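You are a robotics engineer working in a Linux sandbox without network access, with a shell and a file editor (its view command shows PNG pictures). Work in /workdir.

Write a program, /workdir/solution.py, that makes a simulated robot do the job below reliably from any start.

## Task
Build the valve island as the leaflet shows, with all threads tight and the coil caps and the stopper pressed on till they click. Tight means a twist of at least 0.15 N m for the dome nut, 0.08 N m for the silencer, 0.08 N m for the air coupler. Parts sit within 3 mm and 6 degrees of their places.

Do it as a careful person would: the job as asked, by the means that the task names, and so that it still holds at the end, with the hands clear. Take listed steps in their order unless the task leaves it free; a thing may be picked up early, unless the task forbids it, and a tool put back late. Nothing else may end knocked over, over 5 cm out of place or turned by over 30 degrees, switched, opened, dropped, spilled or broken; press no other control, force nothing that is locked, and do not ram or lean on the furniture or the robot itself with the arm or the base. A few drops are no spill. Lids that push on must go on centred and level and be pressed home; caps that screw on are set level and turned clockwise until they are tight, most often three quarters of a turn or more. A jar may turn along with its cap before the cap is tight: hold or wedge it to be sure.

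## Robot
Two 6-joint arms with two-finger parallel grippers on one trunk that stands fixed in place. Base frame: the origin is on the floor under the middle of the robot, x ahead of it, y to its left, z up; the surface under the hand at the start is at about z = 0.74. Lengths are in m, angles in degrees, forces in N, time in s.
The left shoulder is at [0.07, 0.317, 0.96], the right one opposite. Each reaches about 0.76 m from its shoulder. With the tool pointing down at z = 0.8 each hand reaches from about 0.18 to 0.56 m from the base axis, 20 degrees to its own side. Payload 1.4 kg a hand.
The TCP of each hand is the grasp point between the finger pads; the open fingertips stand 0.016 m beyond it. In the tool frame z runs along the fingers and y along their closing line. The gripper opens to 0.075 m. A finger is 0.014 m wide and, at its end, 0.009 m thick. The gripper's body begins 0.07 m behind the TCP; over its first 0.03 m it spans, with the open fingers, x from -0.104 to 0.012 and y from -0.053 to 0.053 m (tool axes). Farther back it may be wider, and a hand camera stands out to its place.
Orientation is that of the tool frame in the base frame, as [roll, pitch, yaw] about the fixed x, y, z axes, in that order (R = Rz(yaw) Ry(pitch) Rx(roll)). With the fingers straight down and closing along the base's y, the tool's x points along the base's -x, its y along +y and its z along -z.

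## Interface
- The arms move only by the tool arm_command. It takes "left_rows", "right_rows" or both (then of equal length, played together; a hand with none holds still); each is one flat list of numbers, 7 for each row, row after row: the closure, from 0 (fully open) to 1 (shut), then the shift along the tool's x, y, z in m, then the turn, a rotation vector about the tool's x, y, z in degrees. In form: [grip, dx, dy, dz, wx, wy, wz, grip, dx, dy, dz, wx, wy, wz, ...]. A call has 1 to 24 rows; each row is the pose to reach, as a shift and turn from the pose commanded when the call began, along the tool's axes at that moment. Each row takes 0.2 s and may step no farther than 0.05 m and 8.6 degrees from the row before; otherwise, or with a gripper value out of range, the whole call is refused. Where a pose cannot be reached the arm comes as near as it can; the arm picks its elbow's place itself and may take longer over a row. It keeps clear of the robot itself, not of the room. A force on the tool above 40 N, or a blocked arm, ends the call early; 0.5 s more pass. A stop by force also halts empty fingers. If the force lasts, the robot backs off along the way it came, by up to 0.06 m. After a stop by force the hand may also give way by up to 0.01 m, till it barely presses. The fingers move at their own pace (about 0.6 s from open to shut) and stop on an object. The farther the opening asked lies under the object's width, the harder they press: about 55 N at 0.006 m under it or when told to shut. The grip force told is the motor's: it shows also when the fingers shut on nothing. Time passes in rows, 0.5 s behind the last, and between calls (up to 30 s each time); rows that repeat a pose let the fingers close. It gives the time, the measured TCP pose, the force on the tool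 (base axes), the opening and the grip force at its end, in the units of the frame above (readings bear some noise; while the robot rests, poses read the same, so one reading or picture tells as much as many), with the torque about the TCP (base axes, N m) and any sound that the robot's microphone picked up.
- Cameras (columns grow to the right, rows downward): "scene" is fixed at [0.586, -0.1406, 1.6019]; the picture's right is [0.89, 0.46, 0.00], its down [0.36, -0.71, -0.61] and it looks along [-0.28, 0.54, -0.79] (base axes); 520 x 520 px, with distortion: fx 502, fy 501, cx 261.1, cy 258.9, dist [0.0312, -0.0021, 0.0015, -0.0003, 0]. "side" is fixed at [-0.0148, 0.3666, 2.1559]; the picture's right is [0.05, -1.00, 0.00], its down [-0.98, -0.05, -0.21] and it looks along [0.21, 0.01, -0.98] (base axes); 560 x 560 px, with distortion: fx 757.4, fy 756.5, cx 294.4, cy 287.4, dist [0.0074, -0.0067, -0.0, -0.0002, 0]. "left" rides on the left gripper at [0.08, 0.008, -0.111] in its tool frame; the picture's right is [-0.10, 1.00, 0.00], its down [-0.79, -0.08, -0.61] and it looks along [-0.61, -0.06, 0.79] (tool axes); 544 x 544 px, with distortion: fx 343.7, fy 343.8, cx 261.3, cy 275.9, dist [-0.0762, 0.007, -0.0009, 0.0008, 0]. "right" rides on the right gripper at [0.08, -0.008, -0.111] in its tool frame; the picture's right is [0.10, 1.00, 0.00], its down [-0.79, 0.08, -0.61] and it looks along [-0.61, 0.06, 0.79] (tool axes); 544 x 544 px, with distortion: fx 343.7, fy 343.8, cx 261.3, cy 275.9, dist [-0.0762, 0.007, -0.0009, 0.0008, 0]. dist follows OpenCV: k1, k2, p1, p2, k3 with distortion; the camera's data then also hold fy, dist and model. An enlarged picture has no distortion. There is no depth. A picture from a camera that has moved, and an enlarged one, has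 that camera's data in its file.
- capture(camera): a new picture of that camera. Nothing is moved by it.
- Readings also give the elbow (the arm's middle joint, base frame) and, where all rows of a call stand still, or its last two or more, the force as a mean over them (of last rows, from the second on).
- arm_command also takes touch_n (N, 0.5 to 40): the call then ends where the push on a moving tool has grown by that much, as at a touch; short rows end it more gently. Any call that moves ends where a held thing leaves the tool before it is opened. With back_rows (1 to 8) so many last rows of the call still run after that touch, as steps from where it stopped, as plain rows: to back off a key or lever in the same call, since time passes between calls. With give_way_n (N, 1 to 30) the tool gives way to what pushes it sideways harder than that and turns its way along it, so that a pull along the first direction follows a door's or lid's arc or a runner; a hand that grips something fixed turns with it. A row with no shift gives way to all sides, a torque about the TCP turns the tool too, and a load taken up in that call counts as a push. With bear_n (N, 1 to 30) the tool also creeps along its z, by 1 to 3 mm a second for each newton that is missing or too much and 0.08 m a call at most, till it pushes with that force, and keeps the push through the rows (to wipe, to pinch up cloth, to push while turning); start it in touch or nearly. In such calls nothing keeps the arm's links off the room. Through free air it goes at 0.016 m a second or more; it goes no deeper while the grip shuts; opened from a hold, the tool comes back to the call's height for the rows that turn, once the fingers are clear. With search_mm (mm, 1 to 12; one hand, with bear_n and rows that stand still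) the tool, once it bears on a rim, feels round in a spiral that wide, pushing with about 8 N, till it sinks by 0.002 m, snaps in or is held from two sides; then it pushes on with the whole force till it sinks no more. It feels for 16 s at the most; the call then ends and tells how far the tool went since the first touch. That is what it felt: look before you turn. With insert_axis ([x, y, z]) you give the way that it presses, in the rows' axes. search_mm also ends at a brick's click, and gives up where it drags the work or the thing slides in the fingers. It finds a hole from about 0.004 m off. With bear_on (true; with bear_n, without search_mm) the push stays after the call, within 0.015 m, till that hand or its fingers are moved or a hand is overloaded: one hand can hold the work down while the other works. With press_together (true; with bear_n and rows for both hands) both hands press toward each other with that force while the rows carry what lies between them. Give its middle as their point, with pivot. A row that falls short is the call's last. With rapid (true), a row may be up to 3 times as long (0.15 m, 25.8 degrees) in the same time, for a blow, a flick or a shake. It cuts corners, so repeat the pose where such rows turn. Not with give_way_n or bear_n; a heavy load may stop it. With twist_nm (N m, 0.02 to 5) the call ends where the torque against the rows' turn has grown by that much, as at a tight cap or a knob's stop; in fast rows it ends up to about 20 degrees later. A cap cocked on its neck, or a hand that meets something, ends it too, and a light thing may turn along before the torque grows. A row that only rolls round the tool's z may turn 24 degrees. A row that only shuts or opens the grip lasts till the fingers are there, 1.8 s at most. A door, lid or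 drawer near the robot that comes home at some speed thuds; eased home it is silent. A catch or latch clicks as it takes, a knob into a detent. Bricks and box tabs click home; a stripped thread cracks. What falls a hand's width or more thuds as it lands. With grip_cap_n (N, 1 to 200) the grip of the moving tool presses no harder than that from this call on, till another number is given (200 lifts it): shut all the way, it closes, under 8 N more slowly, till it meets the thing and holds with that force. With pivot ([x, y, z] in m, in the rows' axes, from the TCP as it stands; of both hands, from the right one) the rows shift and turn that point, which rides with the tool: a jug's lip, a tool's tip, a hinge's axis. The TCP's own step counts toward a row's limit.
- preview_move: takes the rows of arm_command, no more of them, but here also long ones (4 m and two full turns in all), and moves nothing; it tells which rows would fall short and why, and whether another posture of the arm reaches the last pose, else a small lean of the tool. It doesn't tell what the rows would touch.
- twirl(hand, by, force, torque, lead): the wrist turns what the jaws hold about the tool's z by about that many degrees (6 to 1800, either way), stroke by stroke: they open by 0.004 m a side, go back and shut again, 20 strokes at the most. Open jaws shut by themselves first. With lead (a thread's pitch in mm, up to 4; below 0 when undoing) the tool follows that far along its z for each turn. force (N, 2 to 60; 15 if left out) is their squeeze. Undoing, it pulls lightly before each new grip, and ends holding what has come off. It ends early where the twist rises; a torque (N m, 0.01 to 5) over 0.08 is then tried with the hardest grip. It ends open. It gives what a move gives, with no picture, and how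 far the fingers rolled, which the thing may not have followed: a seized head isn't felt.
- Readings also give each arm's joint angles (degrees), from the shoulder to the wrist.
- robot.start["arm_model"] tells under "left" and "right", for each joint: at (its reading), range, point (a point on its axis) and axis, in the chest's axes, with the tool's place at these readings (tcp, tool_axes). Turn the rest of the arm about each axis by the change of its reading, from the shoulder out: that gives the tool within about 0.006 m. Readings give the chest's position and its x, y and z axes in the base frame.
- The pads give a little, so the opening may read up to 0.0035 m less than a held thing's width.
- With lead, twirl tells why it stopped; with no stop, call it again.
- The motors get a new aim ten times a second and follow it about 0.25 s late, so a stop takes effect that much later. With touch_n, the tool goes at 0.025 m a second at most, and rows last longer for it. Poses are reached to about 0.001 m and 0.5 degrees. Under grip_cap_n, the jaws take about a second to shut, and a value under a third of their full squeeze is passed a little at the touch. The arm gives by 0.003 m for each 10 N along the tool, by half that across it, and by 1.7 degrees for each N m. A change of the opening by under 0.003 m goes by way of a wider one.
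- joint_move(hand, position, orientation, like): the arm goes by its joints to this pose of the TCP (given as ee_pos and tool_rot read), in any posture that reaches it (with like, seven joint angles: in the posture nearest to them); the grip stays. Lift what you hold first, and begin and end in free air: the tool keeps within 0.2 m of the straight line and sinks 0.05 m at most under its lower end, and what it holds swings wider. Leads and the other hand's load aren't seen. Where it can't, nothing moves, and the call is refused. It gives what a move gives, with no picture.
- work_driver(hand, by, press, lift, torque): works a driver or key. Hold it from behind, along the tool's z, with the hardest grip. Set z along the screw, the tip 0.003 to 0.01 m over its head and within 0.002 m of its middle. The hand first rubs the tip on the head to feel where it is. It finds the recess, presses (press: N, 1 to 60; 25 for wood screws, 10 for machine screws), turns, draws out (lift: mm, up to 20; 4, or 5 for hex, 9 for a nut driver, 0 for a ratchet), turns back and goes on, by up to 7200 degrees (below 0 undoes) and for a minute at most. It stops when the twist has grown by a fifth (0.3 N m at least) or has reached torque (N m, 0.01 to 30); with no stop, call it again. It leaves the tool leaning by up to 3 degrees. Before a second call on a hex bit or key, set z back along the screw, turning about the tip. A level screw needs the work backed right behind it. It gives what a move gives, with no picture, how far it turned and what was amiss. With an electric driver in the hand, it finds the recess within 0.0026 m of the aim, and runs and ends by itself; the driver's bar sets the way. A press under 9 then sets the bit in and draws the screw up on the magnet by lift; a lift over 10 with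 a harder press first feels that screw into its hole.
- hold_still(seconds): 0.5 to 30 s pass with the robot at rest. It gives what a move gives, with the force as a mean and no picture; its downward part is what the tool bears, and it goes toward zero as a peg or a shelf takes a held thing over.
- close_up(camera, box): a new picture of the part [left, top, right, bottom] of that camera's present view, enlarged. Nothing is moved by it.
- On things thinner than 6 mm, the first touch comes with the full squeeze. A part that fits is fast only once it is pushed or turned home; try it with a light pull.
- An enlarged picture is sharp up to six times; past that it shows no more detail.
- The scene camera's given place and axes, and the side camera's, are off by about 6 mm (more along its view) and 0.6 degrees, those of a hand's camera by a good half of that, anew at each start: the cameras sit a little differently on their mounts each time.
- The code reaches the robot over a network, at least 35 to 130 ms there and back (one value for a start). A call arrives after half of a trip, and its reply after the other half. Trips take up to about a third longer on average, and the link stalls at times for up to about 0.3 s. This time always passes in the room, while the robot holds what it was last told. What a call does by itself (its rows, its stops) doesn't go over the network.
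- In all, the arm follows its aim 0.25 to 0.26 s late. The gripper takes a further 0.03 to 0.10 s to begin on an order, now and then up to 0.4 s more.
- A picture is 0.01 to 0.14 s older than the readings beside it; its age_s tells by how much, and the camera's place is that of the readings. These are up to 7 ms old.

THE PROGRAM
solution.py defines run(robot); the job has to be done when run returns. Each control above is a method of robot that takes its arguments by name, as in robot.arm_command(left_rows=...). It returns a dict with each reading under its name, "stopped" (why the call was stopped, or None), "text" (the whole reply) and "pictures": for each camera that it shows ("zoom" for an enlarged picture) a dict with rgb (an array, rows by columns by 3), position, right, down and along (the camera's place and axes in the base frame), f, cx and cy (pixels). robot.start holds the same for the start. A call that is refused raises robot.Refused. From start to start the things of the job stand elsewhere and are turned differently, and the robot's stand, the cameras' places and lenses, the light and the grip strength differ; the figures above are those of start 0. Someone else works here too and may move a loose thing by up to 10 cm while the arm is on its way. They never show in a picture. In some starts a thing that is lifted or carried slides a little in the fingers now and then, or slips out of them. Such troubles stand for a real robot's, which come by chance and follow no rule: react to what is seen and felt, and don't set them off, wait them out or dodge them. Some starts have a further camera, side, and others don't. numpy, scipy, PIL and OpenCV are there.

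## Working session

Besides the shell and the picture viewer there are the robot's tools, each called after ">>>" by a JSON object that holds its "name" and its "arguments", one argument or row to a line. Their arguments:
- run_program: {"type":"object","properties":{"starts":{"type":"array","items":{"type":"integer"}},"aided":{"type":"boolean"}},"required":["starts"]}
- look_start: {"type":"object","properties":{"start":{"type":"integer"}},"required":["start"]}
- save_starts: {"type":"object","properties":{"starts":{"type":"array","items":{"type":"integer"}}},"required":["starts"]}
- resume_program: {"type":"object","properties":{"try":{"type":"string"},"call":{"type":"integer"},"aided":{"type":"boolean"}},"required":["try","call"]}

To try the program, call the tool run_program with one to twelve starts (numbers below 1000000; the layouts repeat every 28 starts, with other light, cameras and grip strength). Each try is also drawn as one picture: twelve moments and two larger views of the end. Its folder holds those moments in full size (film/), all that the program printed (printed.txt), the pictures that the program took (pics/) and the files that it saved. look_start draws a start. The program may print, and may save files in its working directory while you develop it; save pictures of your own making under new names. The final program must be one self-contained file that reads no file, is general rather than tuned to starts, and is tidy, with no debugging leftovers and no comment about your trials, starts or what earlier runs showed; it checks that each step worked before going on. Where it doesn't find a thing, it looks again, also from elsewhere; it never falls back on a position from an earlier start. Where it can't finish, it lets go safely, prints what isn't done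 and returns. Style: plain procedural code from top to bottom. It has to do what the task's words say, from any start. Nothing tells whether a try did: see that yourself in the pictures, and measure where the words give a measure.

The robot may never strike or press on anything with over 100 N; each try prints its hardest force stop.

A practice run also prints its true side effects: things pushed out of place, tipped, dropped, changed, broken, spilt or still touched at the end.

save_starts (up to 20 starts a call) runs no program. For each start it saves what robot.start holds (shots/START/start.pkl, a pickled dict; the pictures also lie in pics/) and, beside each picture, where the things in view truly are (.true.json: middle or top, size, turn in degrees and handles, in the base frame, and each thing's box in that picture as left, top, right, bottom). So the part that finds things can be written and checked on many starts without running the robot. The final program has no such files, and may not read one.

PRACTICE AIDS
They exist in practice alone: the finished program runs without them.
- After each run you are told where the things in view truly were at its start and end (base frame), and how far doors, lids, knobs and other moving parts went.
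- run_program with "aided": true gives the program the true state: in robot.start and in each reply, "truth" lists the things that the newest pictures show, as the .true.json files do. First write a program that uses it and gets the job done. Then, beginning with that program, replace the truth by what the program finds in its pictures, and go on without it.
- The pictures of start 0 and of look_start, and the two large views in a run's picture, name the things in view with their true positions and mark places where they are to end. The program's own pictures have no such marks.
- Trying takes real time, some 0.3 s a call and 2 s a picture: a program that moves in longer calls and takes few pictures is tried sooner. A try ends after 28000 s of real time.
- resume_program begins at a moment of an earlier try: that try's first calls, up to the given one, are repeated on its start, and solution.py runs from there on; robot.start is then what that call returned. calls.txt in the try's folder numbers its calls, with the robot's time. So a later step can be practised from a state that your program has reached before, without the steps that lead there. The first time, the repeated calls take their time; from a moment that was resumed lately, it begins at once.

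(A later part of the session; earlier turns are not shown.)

View /workdir/pics/leaf0.png

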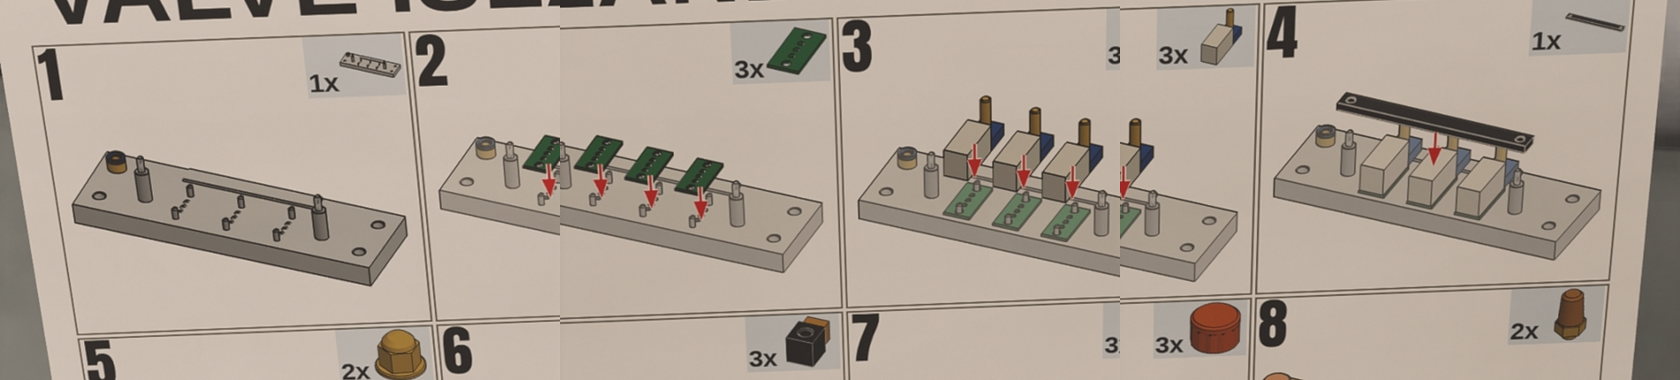

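View /workdir/pics/leaf1.png

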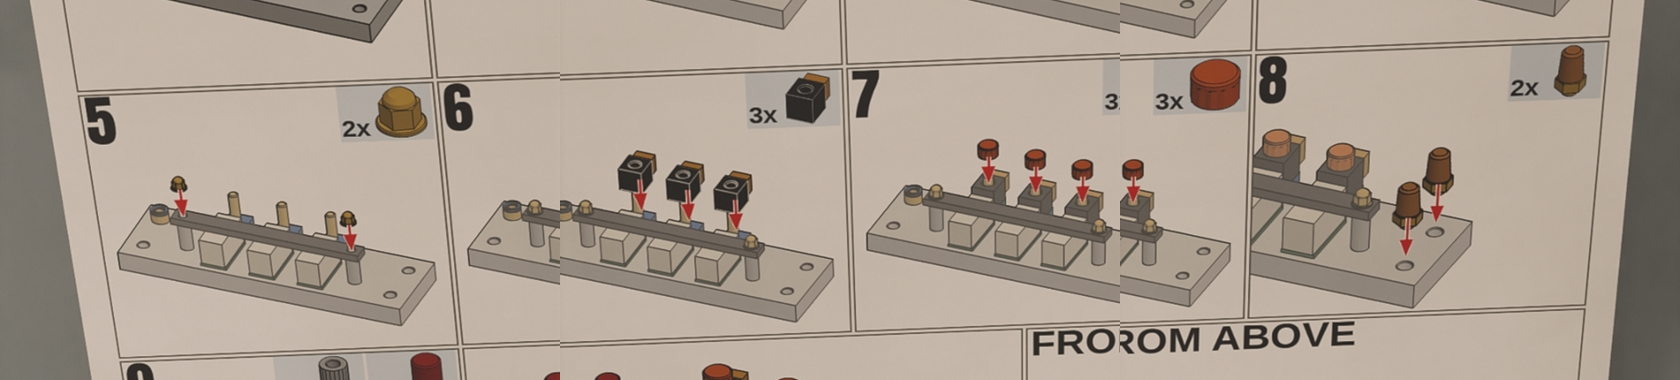

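View /workdir/pics/leaf2.png

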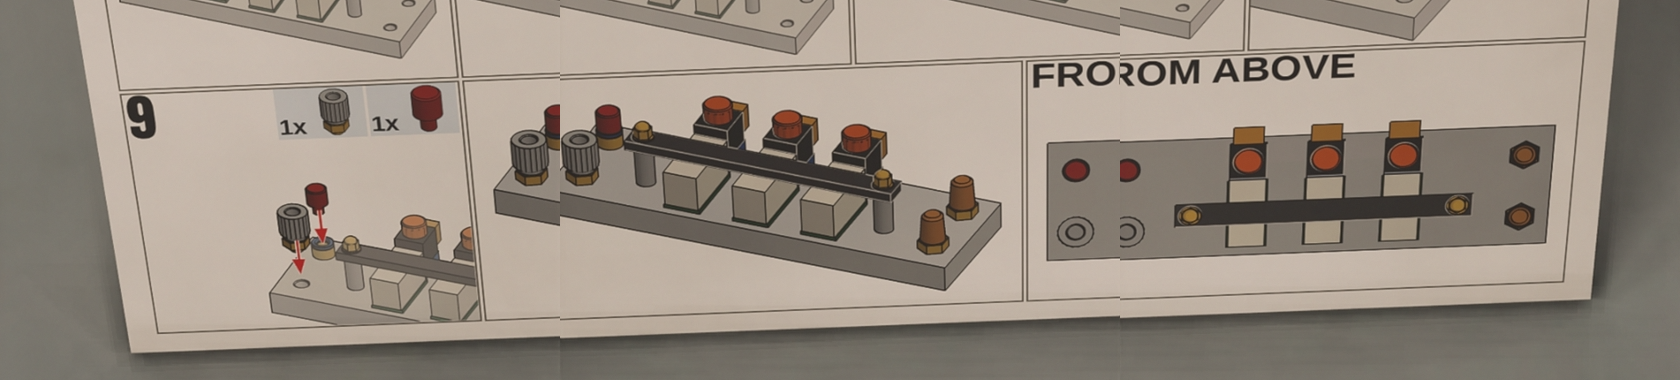

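View /workdir/pics/z.png

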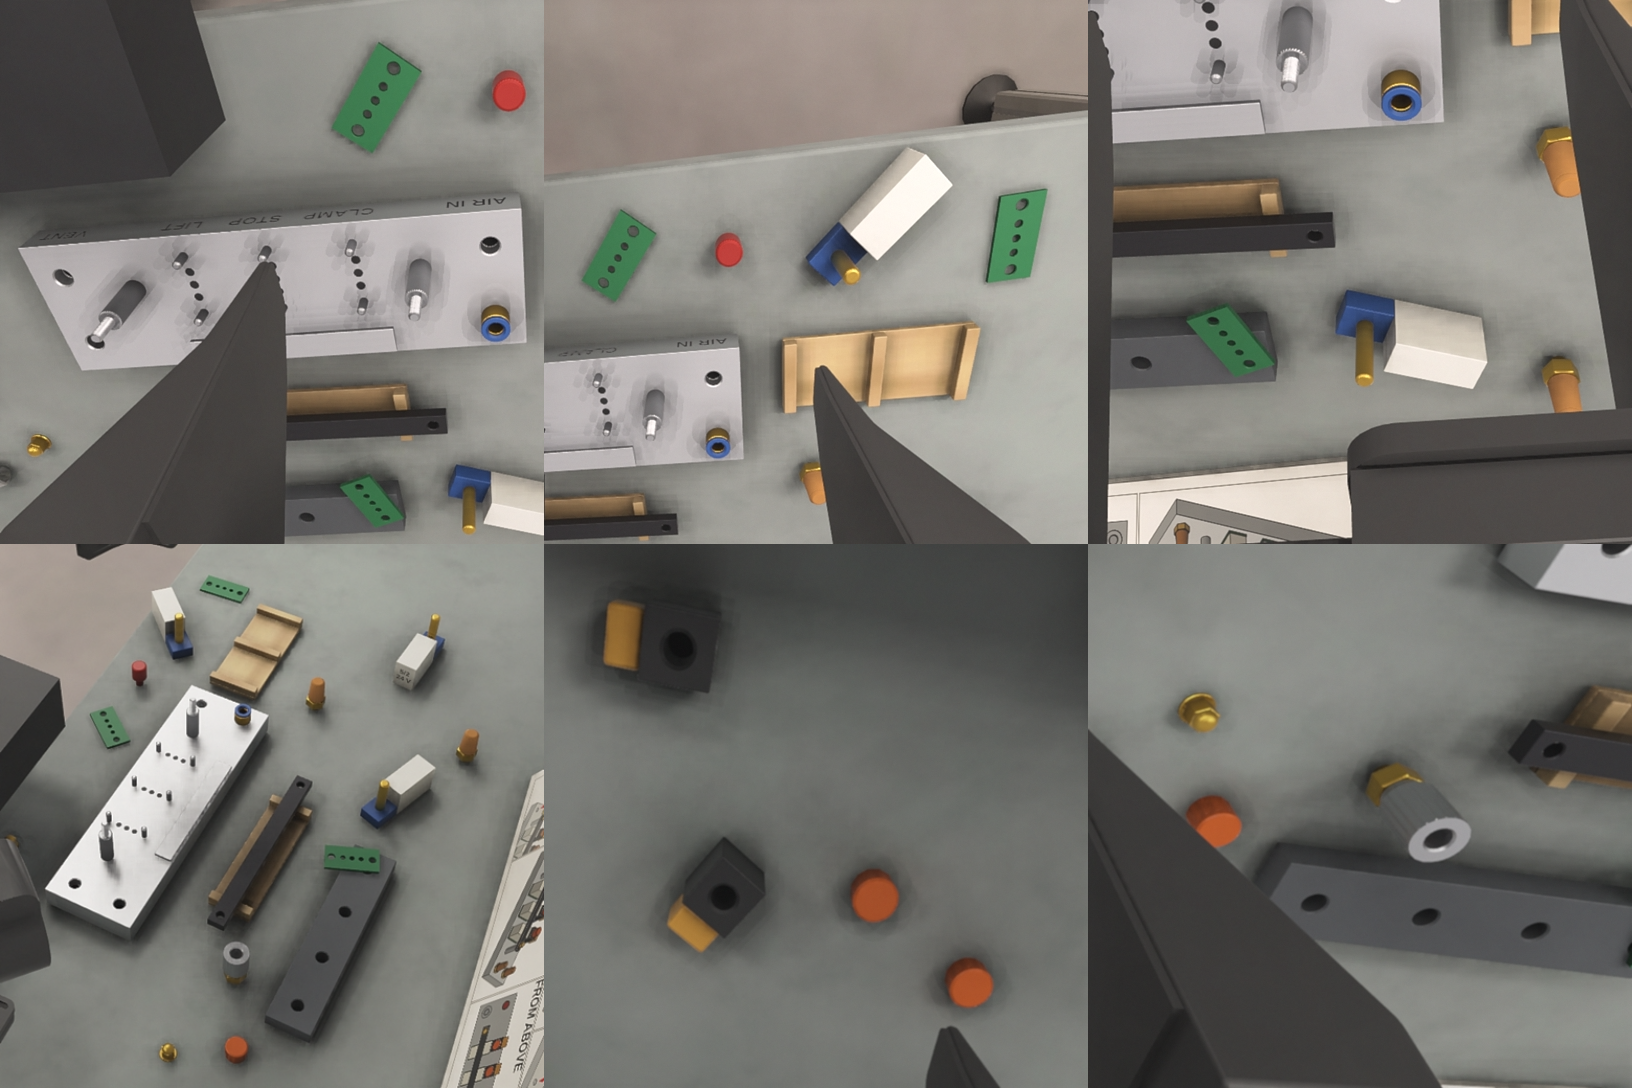

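```bash
cd /workdir; python3 -c "
import cv2,numpy as np,pickle
for k in range(0,28,6):
  ims=[]
  for s in range(k,min(28,k+6)):
    d=pickle.load(open(f'shots/{s}/start.pkl','rb'))
    im=d['pictures']['scene']['rgb'][:,:,::-1].copy()
    im=cv2.resize(im,(620,620))
    cv2.putText(im,str(s),(10,30),0,1,(0,0,255),2)
    ims.append(im)
    print(s,list(d['pictures']),d['pictures']['scene']['position'],d['pictures']['scene']['f'],d['pictures']['scene']['rgb'].shape,d['pictures']['left']['f'],d['pictures']['left']['rgb'].shape,d['left_ee_pos'],d['right_ee_pos'],d['chest position'])
  while len(ims)<6: ims.append(ims[0]*0)
  cv2.imwrite(f'pics/sc{k}.png',np.vstack([np.hstack(ims[:3]),np.hstack(ims[3:])]))
"
```

```text
0 ['scene', 'right', 'left', 'side'] [ 0.586  -0.1406  1.6019] 502.0 (520, 520, 3) 343.7 (544, 544, 3) [0.157, 0.5456, 0.9627] [0.2681, 0.0201, 0.963] [0.0001, 0.0003, 0.9601]
1 ['scene', 'right', 'left', 'side'] [ 0.3039 -0.547   1.6864] 504.3 (520, 520, 3) 343.7 (544, 544, 3) [0.3015, 0.1403, 0.9618] [0.2655, -0.4628, 0.9909] [0.0004, -0.0007, 0.9607]
2 ['scene', 'right', 'left', 'side'] [ 0.6581 -0.3386  1.4545] 561.9 (520, 520, 3) 343.7 (544, 544, 3) [0.3226, 0.4021, 0.962] [0.2705, 0.0101, 0.9621] [0.0015, 0.0012, 0.96]
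3 ['scene', 'right', 'left', 'side'] [ 0.4457 -0.9602  1.4872] 489.0 (520, 520, 3) 343.7 (544, 544, 3) [0.272, 0.0299, 0.9839] [0.3044, -0.2507, 0.9618] [-0.0002, 0.0, 0.9603]
4 ['scene', 'right', 'left', 'side'] [ 0.2172 -0.7266  1.5131] 566.2 (520, 520, 3) 343.7 (544, 544, 3) [0.3149, 0.1026, 0.9644] [0.2486, -0.1068, 1.0214] [-0.0007, -0.0, 0.9604]
5 ['scene', 'right', 'left', 'side'] [0.6715 0.8103 1.4228] 596.4 (520, 520, 3) 343.7 (544, 544, 3) [0.286, 0.2754, 1.0289] [0.2695, -0.0105, 0.9628] [0.0008, -0.0003, 0.9601]
6 ['scene', 'right', 'left', 'side'] [0.632  0.76   1.3872] 561.1 (520, 520, 3) 343.7 (544, 544, 3) [0.3098, 0.1149, 0.9958] [0.3102, -0.1206, 0.9626] [-0.0002, 0.001, 0.9592]
7 ['scene', 'right', 'left', 'side'] [-0.0029  0.8941  1.5311] 526.3 (520, 520, 3) 343.7 (544, 544, 3) [0.3096, 0.3993, 0.999] [0.2669, 0.0426, 0.9624] [0.0001, -0.0003, 0.9593]
8 ['scene', 'right', 'left', 'side'] [ 0.766  -0.702   1.6128] 502.8 (520, 520, 3) 343.7 (544, 544, 3) [0.2984, 0.3999, 0.9592] [0.3123, -0.2375, 0.9614] [-0.0007, 0.0006, 0.9606]
9 ['scene', 'right', 'left', 'side'] [ 0.4925 -0.8016  1.3572] 625.1 (520, 520, 3) 343.7 (544, 544, 3) [0.3674, 0.2652, 0.9628] [0.2834, -0.4337, 0.9897] [-0.0, -0.0007, 0.9596]
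10 ['scene', 'right', 'left', 'side'] [ 0.9153 -1.0584  1.563 ] 694.8 (520, 520, 3) 343.7 (544, 544, 3) [0.3201, 0.0968, 0.9626] [0.2543, -0.4719, 0.9586] [-0.0002, -0.0001, 0.9603]
11 ['scene', 'right', 'left', 'side'] [ 0.7941 -0.7892  1.4353] 558.3 (520, 520, 3) 343.7 (544, 544, 3) [0.3735, 0.1967, 0.9616] [0.2662, -0.4539, 0.9606] [0.0009, 0.0011, 0.9602]
12 ['scene', 'right', 'left', 'side'] [ 0.057  -0.9143  1.1295] 580.5 (520, 520, 3) 343.7 (544, 544, 3) [0.3096, 0.3679, 0.9606] [0.2672, -0.3354, 0.9951] [0.0, 0.0009, 0.9593]
13 ['scene', 'right', 'left', 'side'] [ 0.5565 -0.8206  1.4177] 694.8 (520, 520, 3) 343.7 (544, 544, 3) [0.3502, 0.1846, 0.9623] [0.2703, -0.448, 1.0012] [-0.0006, -0.0004, 0.959]
14 ['scene', 'right', 'left', 'side'] [ 0.5824 -0.8311  1.4877] 429.3 (520, 520, 3) 343.7 (544, 544, 3) [0.3137, 0.1195, 0.9617] [0.3002, -0.1455, 0.9612] [-0.0004, -0.0003, 0.9608]
15 ['scene', 'right', 'left', 'side'] [ 0.1084 -0.3509  1.7177] 536.2 (520, 520, 3) 343.7 (544, 544, 3) [0.1876, 0.6218, 0.9641] [0.3154, -0.3466, 0.9572] [0.0001, 0.0001, 0.9599]
16 ['scene', 'right', 'left', 'side'] [0.0165 0.7738 1.619 ] 565.2 (520, 520, 3) 343.7 (544, 544, 3) [0.3017, 0.4135, 0.9611] [0.2694, 0.0269, 0.9643] [-0.0003, -0.0001, 0.9603]
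17 ['scene', 'right', 'left', 'side'] [ 0.6151 -0.859   1.8174] 694.8 (520, 520, 3) 343.7 (544, 544, 3) [0.2735, 0.1915, 1.025] [0.2921, -0.4114, 0.9572] [-0.0002, -0.0, 0.9601]
18 ['scene', 'right', 'left', 'side'] [-0.1551  1.264   1.6138] 694.8 (520, 520, 3) 343.7 (544, 544, 3) [0.2978, 0.3721, 0.962] [0.2662, 0.0281, 0.9633] [0.0006, -0.0014, 0.9602]
19 ['scene', 'right', 'left', 'side'] [ 0.9136 -0.3791  1.6762] 492.8 (520, 520, 3) 343.7 (544, 544, 3) [0.2909, 0.1688, 0.9992] [0.3006, -0.1415, 0.9621] [0.0, -0.0001, 0.9601]
20 ['scene', 'right', 'left', 'side'] [0.2368 1.1238 1.3547] 473.7 (520, 520, 3) 343.7 (544, 544, 3) [0.3109, 0.3651, 1.0109] [0.2663, 0.0482, 0.9614] [0.0001, -0.0011, 0.9604]
21 ['scene', 'right', 'left', 'side'] [ 0.8074 -1.0162  1.7887] 678.0 (520, 520, 3) 343.7 (544, 544, 3) [0.2699, 0.0318, 0.965] [0.1973, -0.5175, 1.0207] [0.0007, 0.0012, 0.959]
22 ['scene', 'right', 'left', 'side'] [ 0.5323 -0.6574  1.5258] 535.7 (520, 520, 3) 343.7 (544, 544, 3) [0.3128, 0.1221, 0.9616] [0.2952, -0.1532, 1.0058] [-0.0005, 0.0006, 0.9594]
23 ['scene', 'right', 'left', 'side'] [ 0.5811 -0.5633  1.6239] 504.7 (520, 520, 3) 343.7 (544, 544, 3) [0.324, 0.2272, 0.9618] [0.2837, -0.4348, 0.9605] [-0.0003, -0.0005, 0.961]
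24 ['scene', 'right', 'left', 'side'] [ 0.7064 -0.1301  1.5625] 562.7 (520, 520, 3) 343.7 (544, 544, 3) [0.1866, 0.6224, 0.9626] [0.2704, 0.0128, 0.9635] [0.0, 0.0005, 0.9591]
25 ['scene', 'right', 'left', 'side'] [0.3904 0.6882 1.5605] 459.7 (520, 520, 3) 343.7 (544, 544, 3) [0.3042, 0.1369, 0.9948] [0.2558, -0.4742, 0.9958] [-0.0003, -0.0017, 0.9604]
26 ['scene', 'right', 'left', 'side'] [0.858  0.7114 1.4771] 562.1 (520, 520, 3) 343.7 (544, 544, 3) [0.3468, 0.2644, 0.9634] [0.267, -0.0326, 0.9633] [-0.0001, 0.0002, 0.9581]
27 ['scene', 'right', 'left', 'side'] [0.3427 1.0327 1.6155] 483.3 (520, 520, 3) 343.7 (544, 544, 3) [0.1833, 0.6317, 0.962] [0.2647, 0.0531, 0.9629] [0.0008, 0.0005, 0.9604]
```

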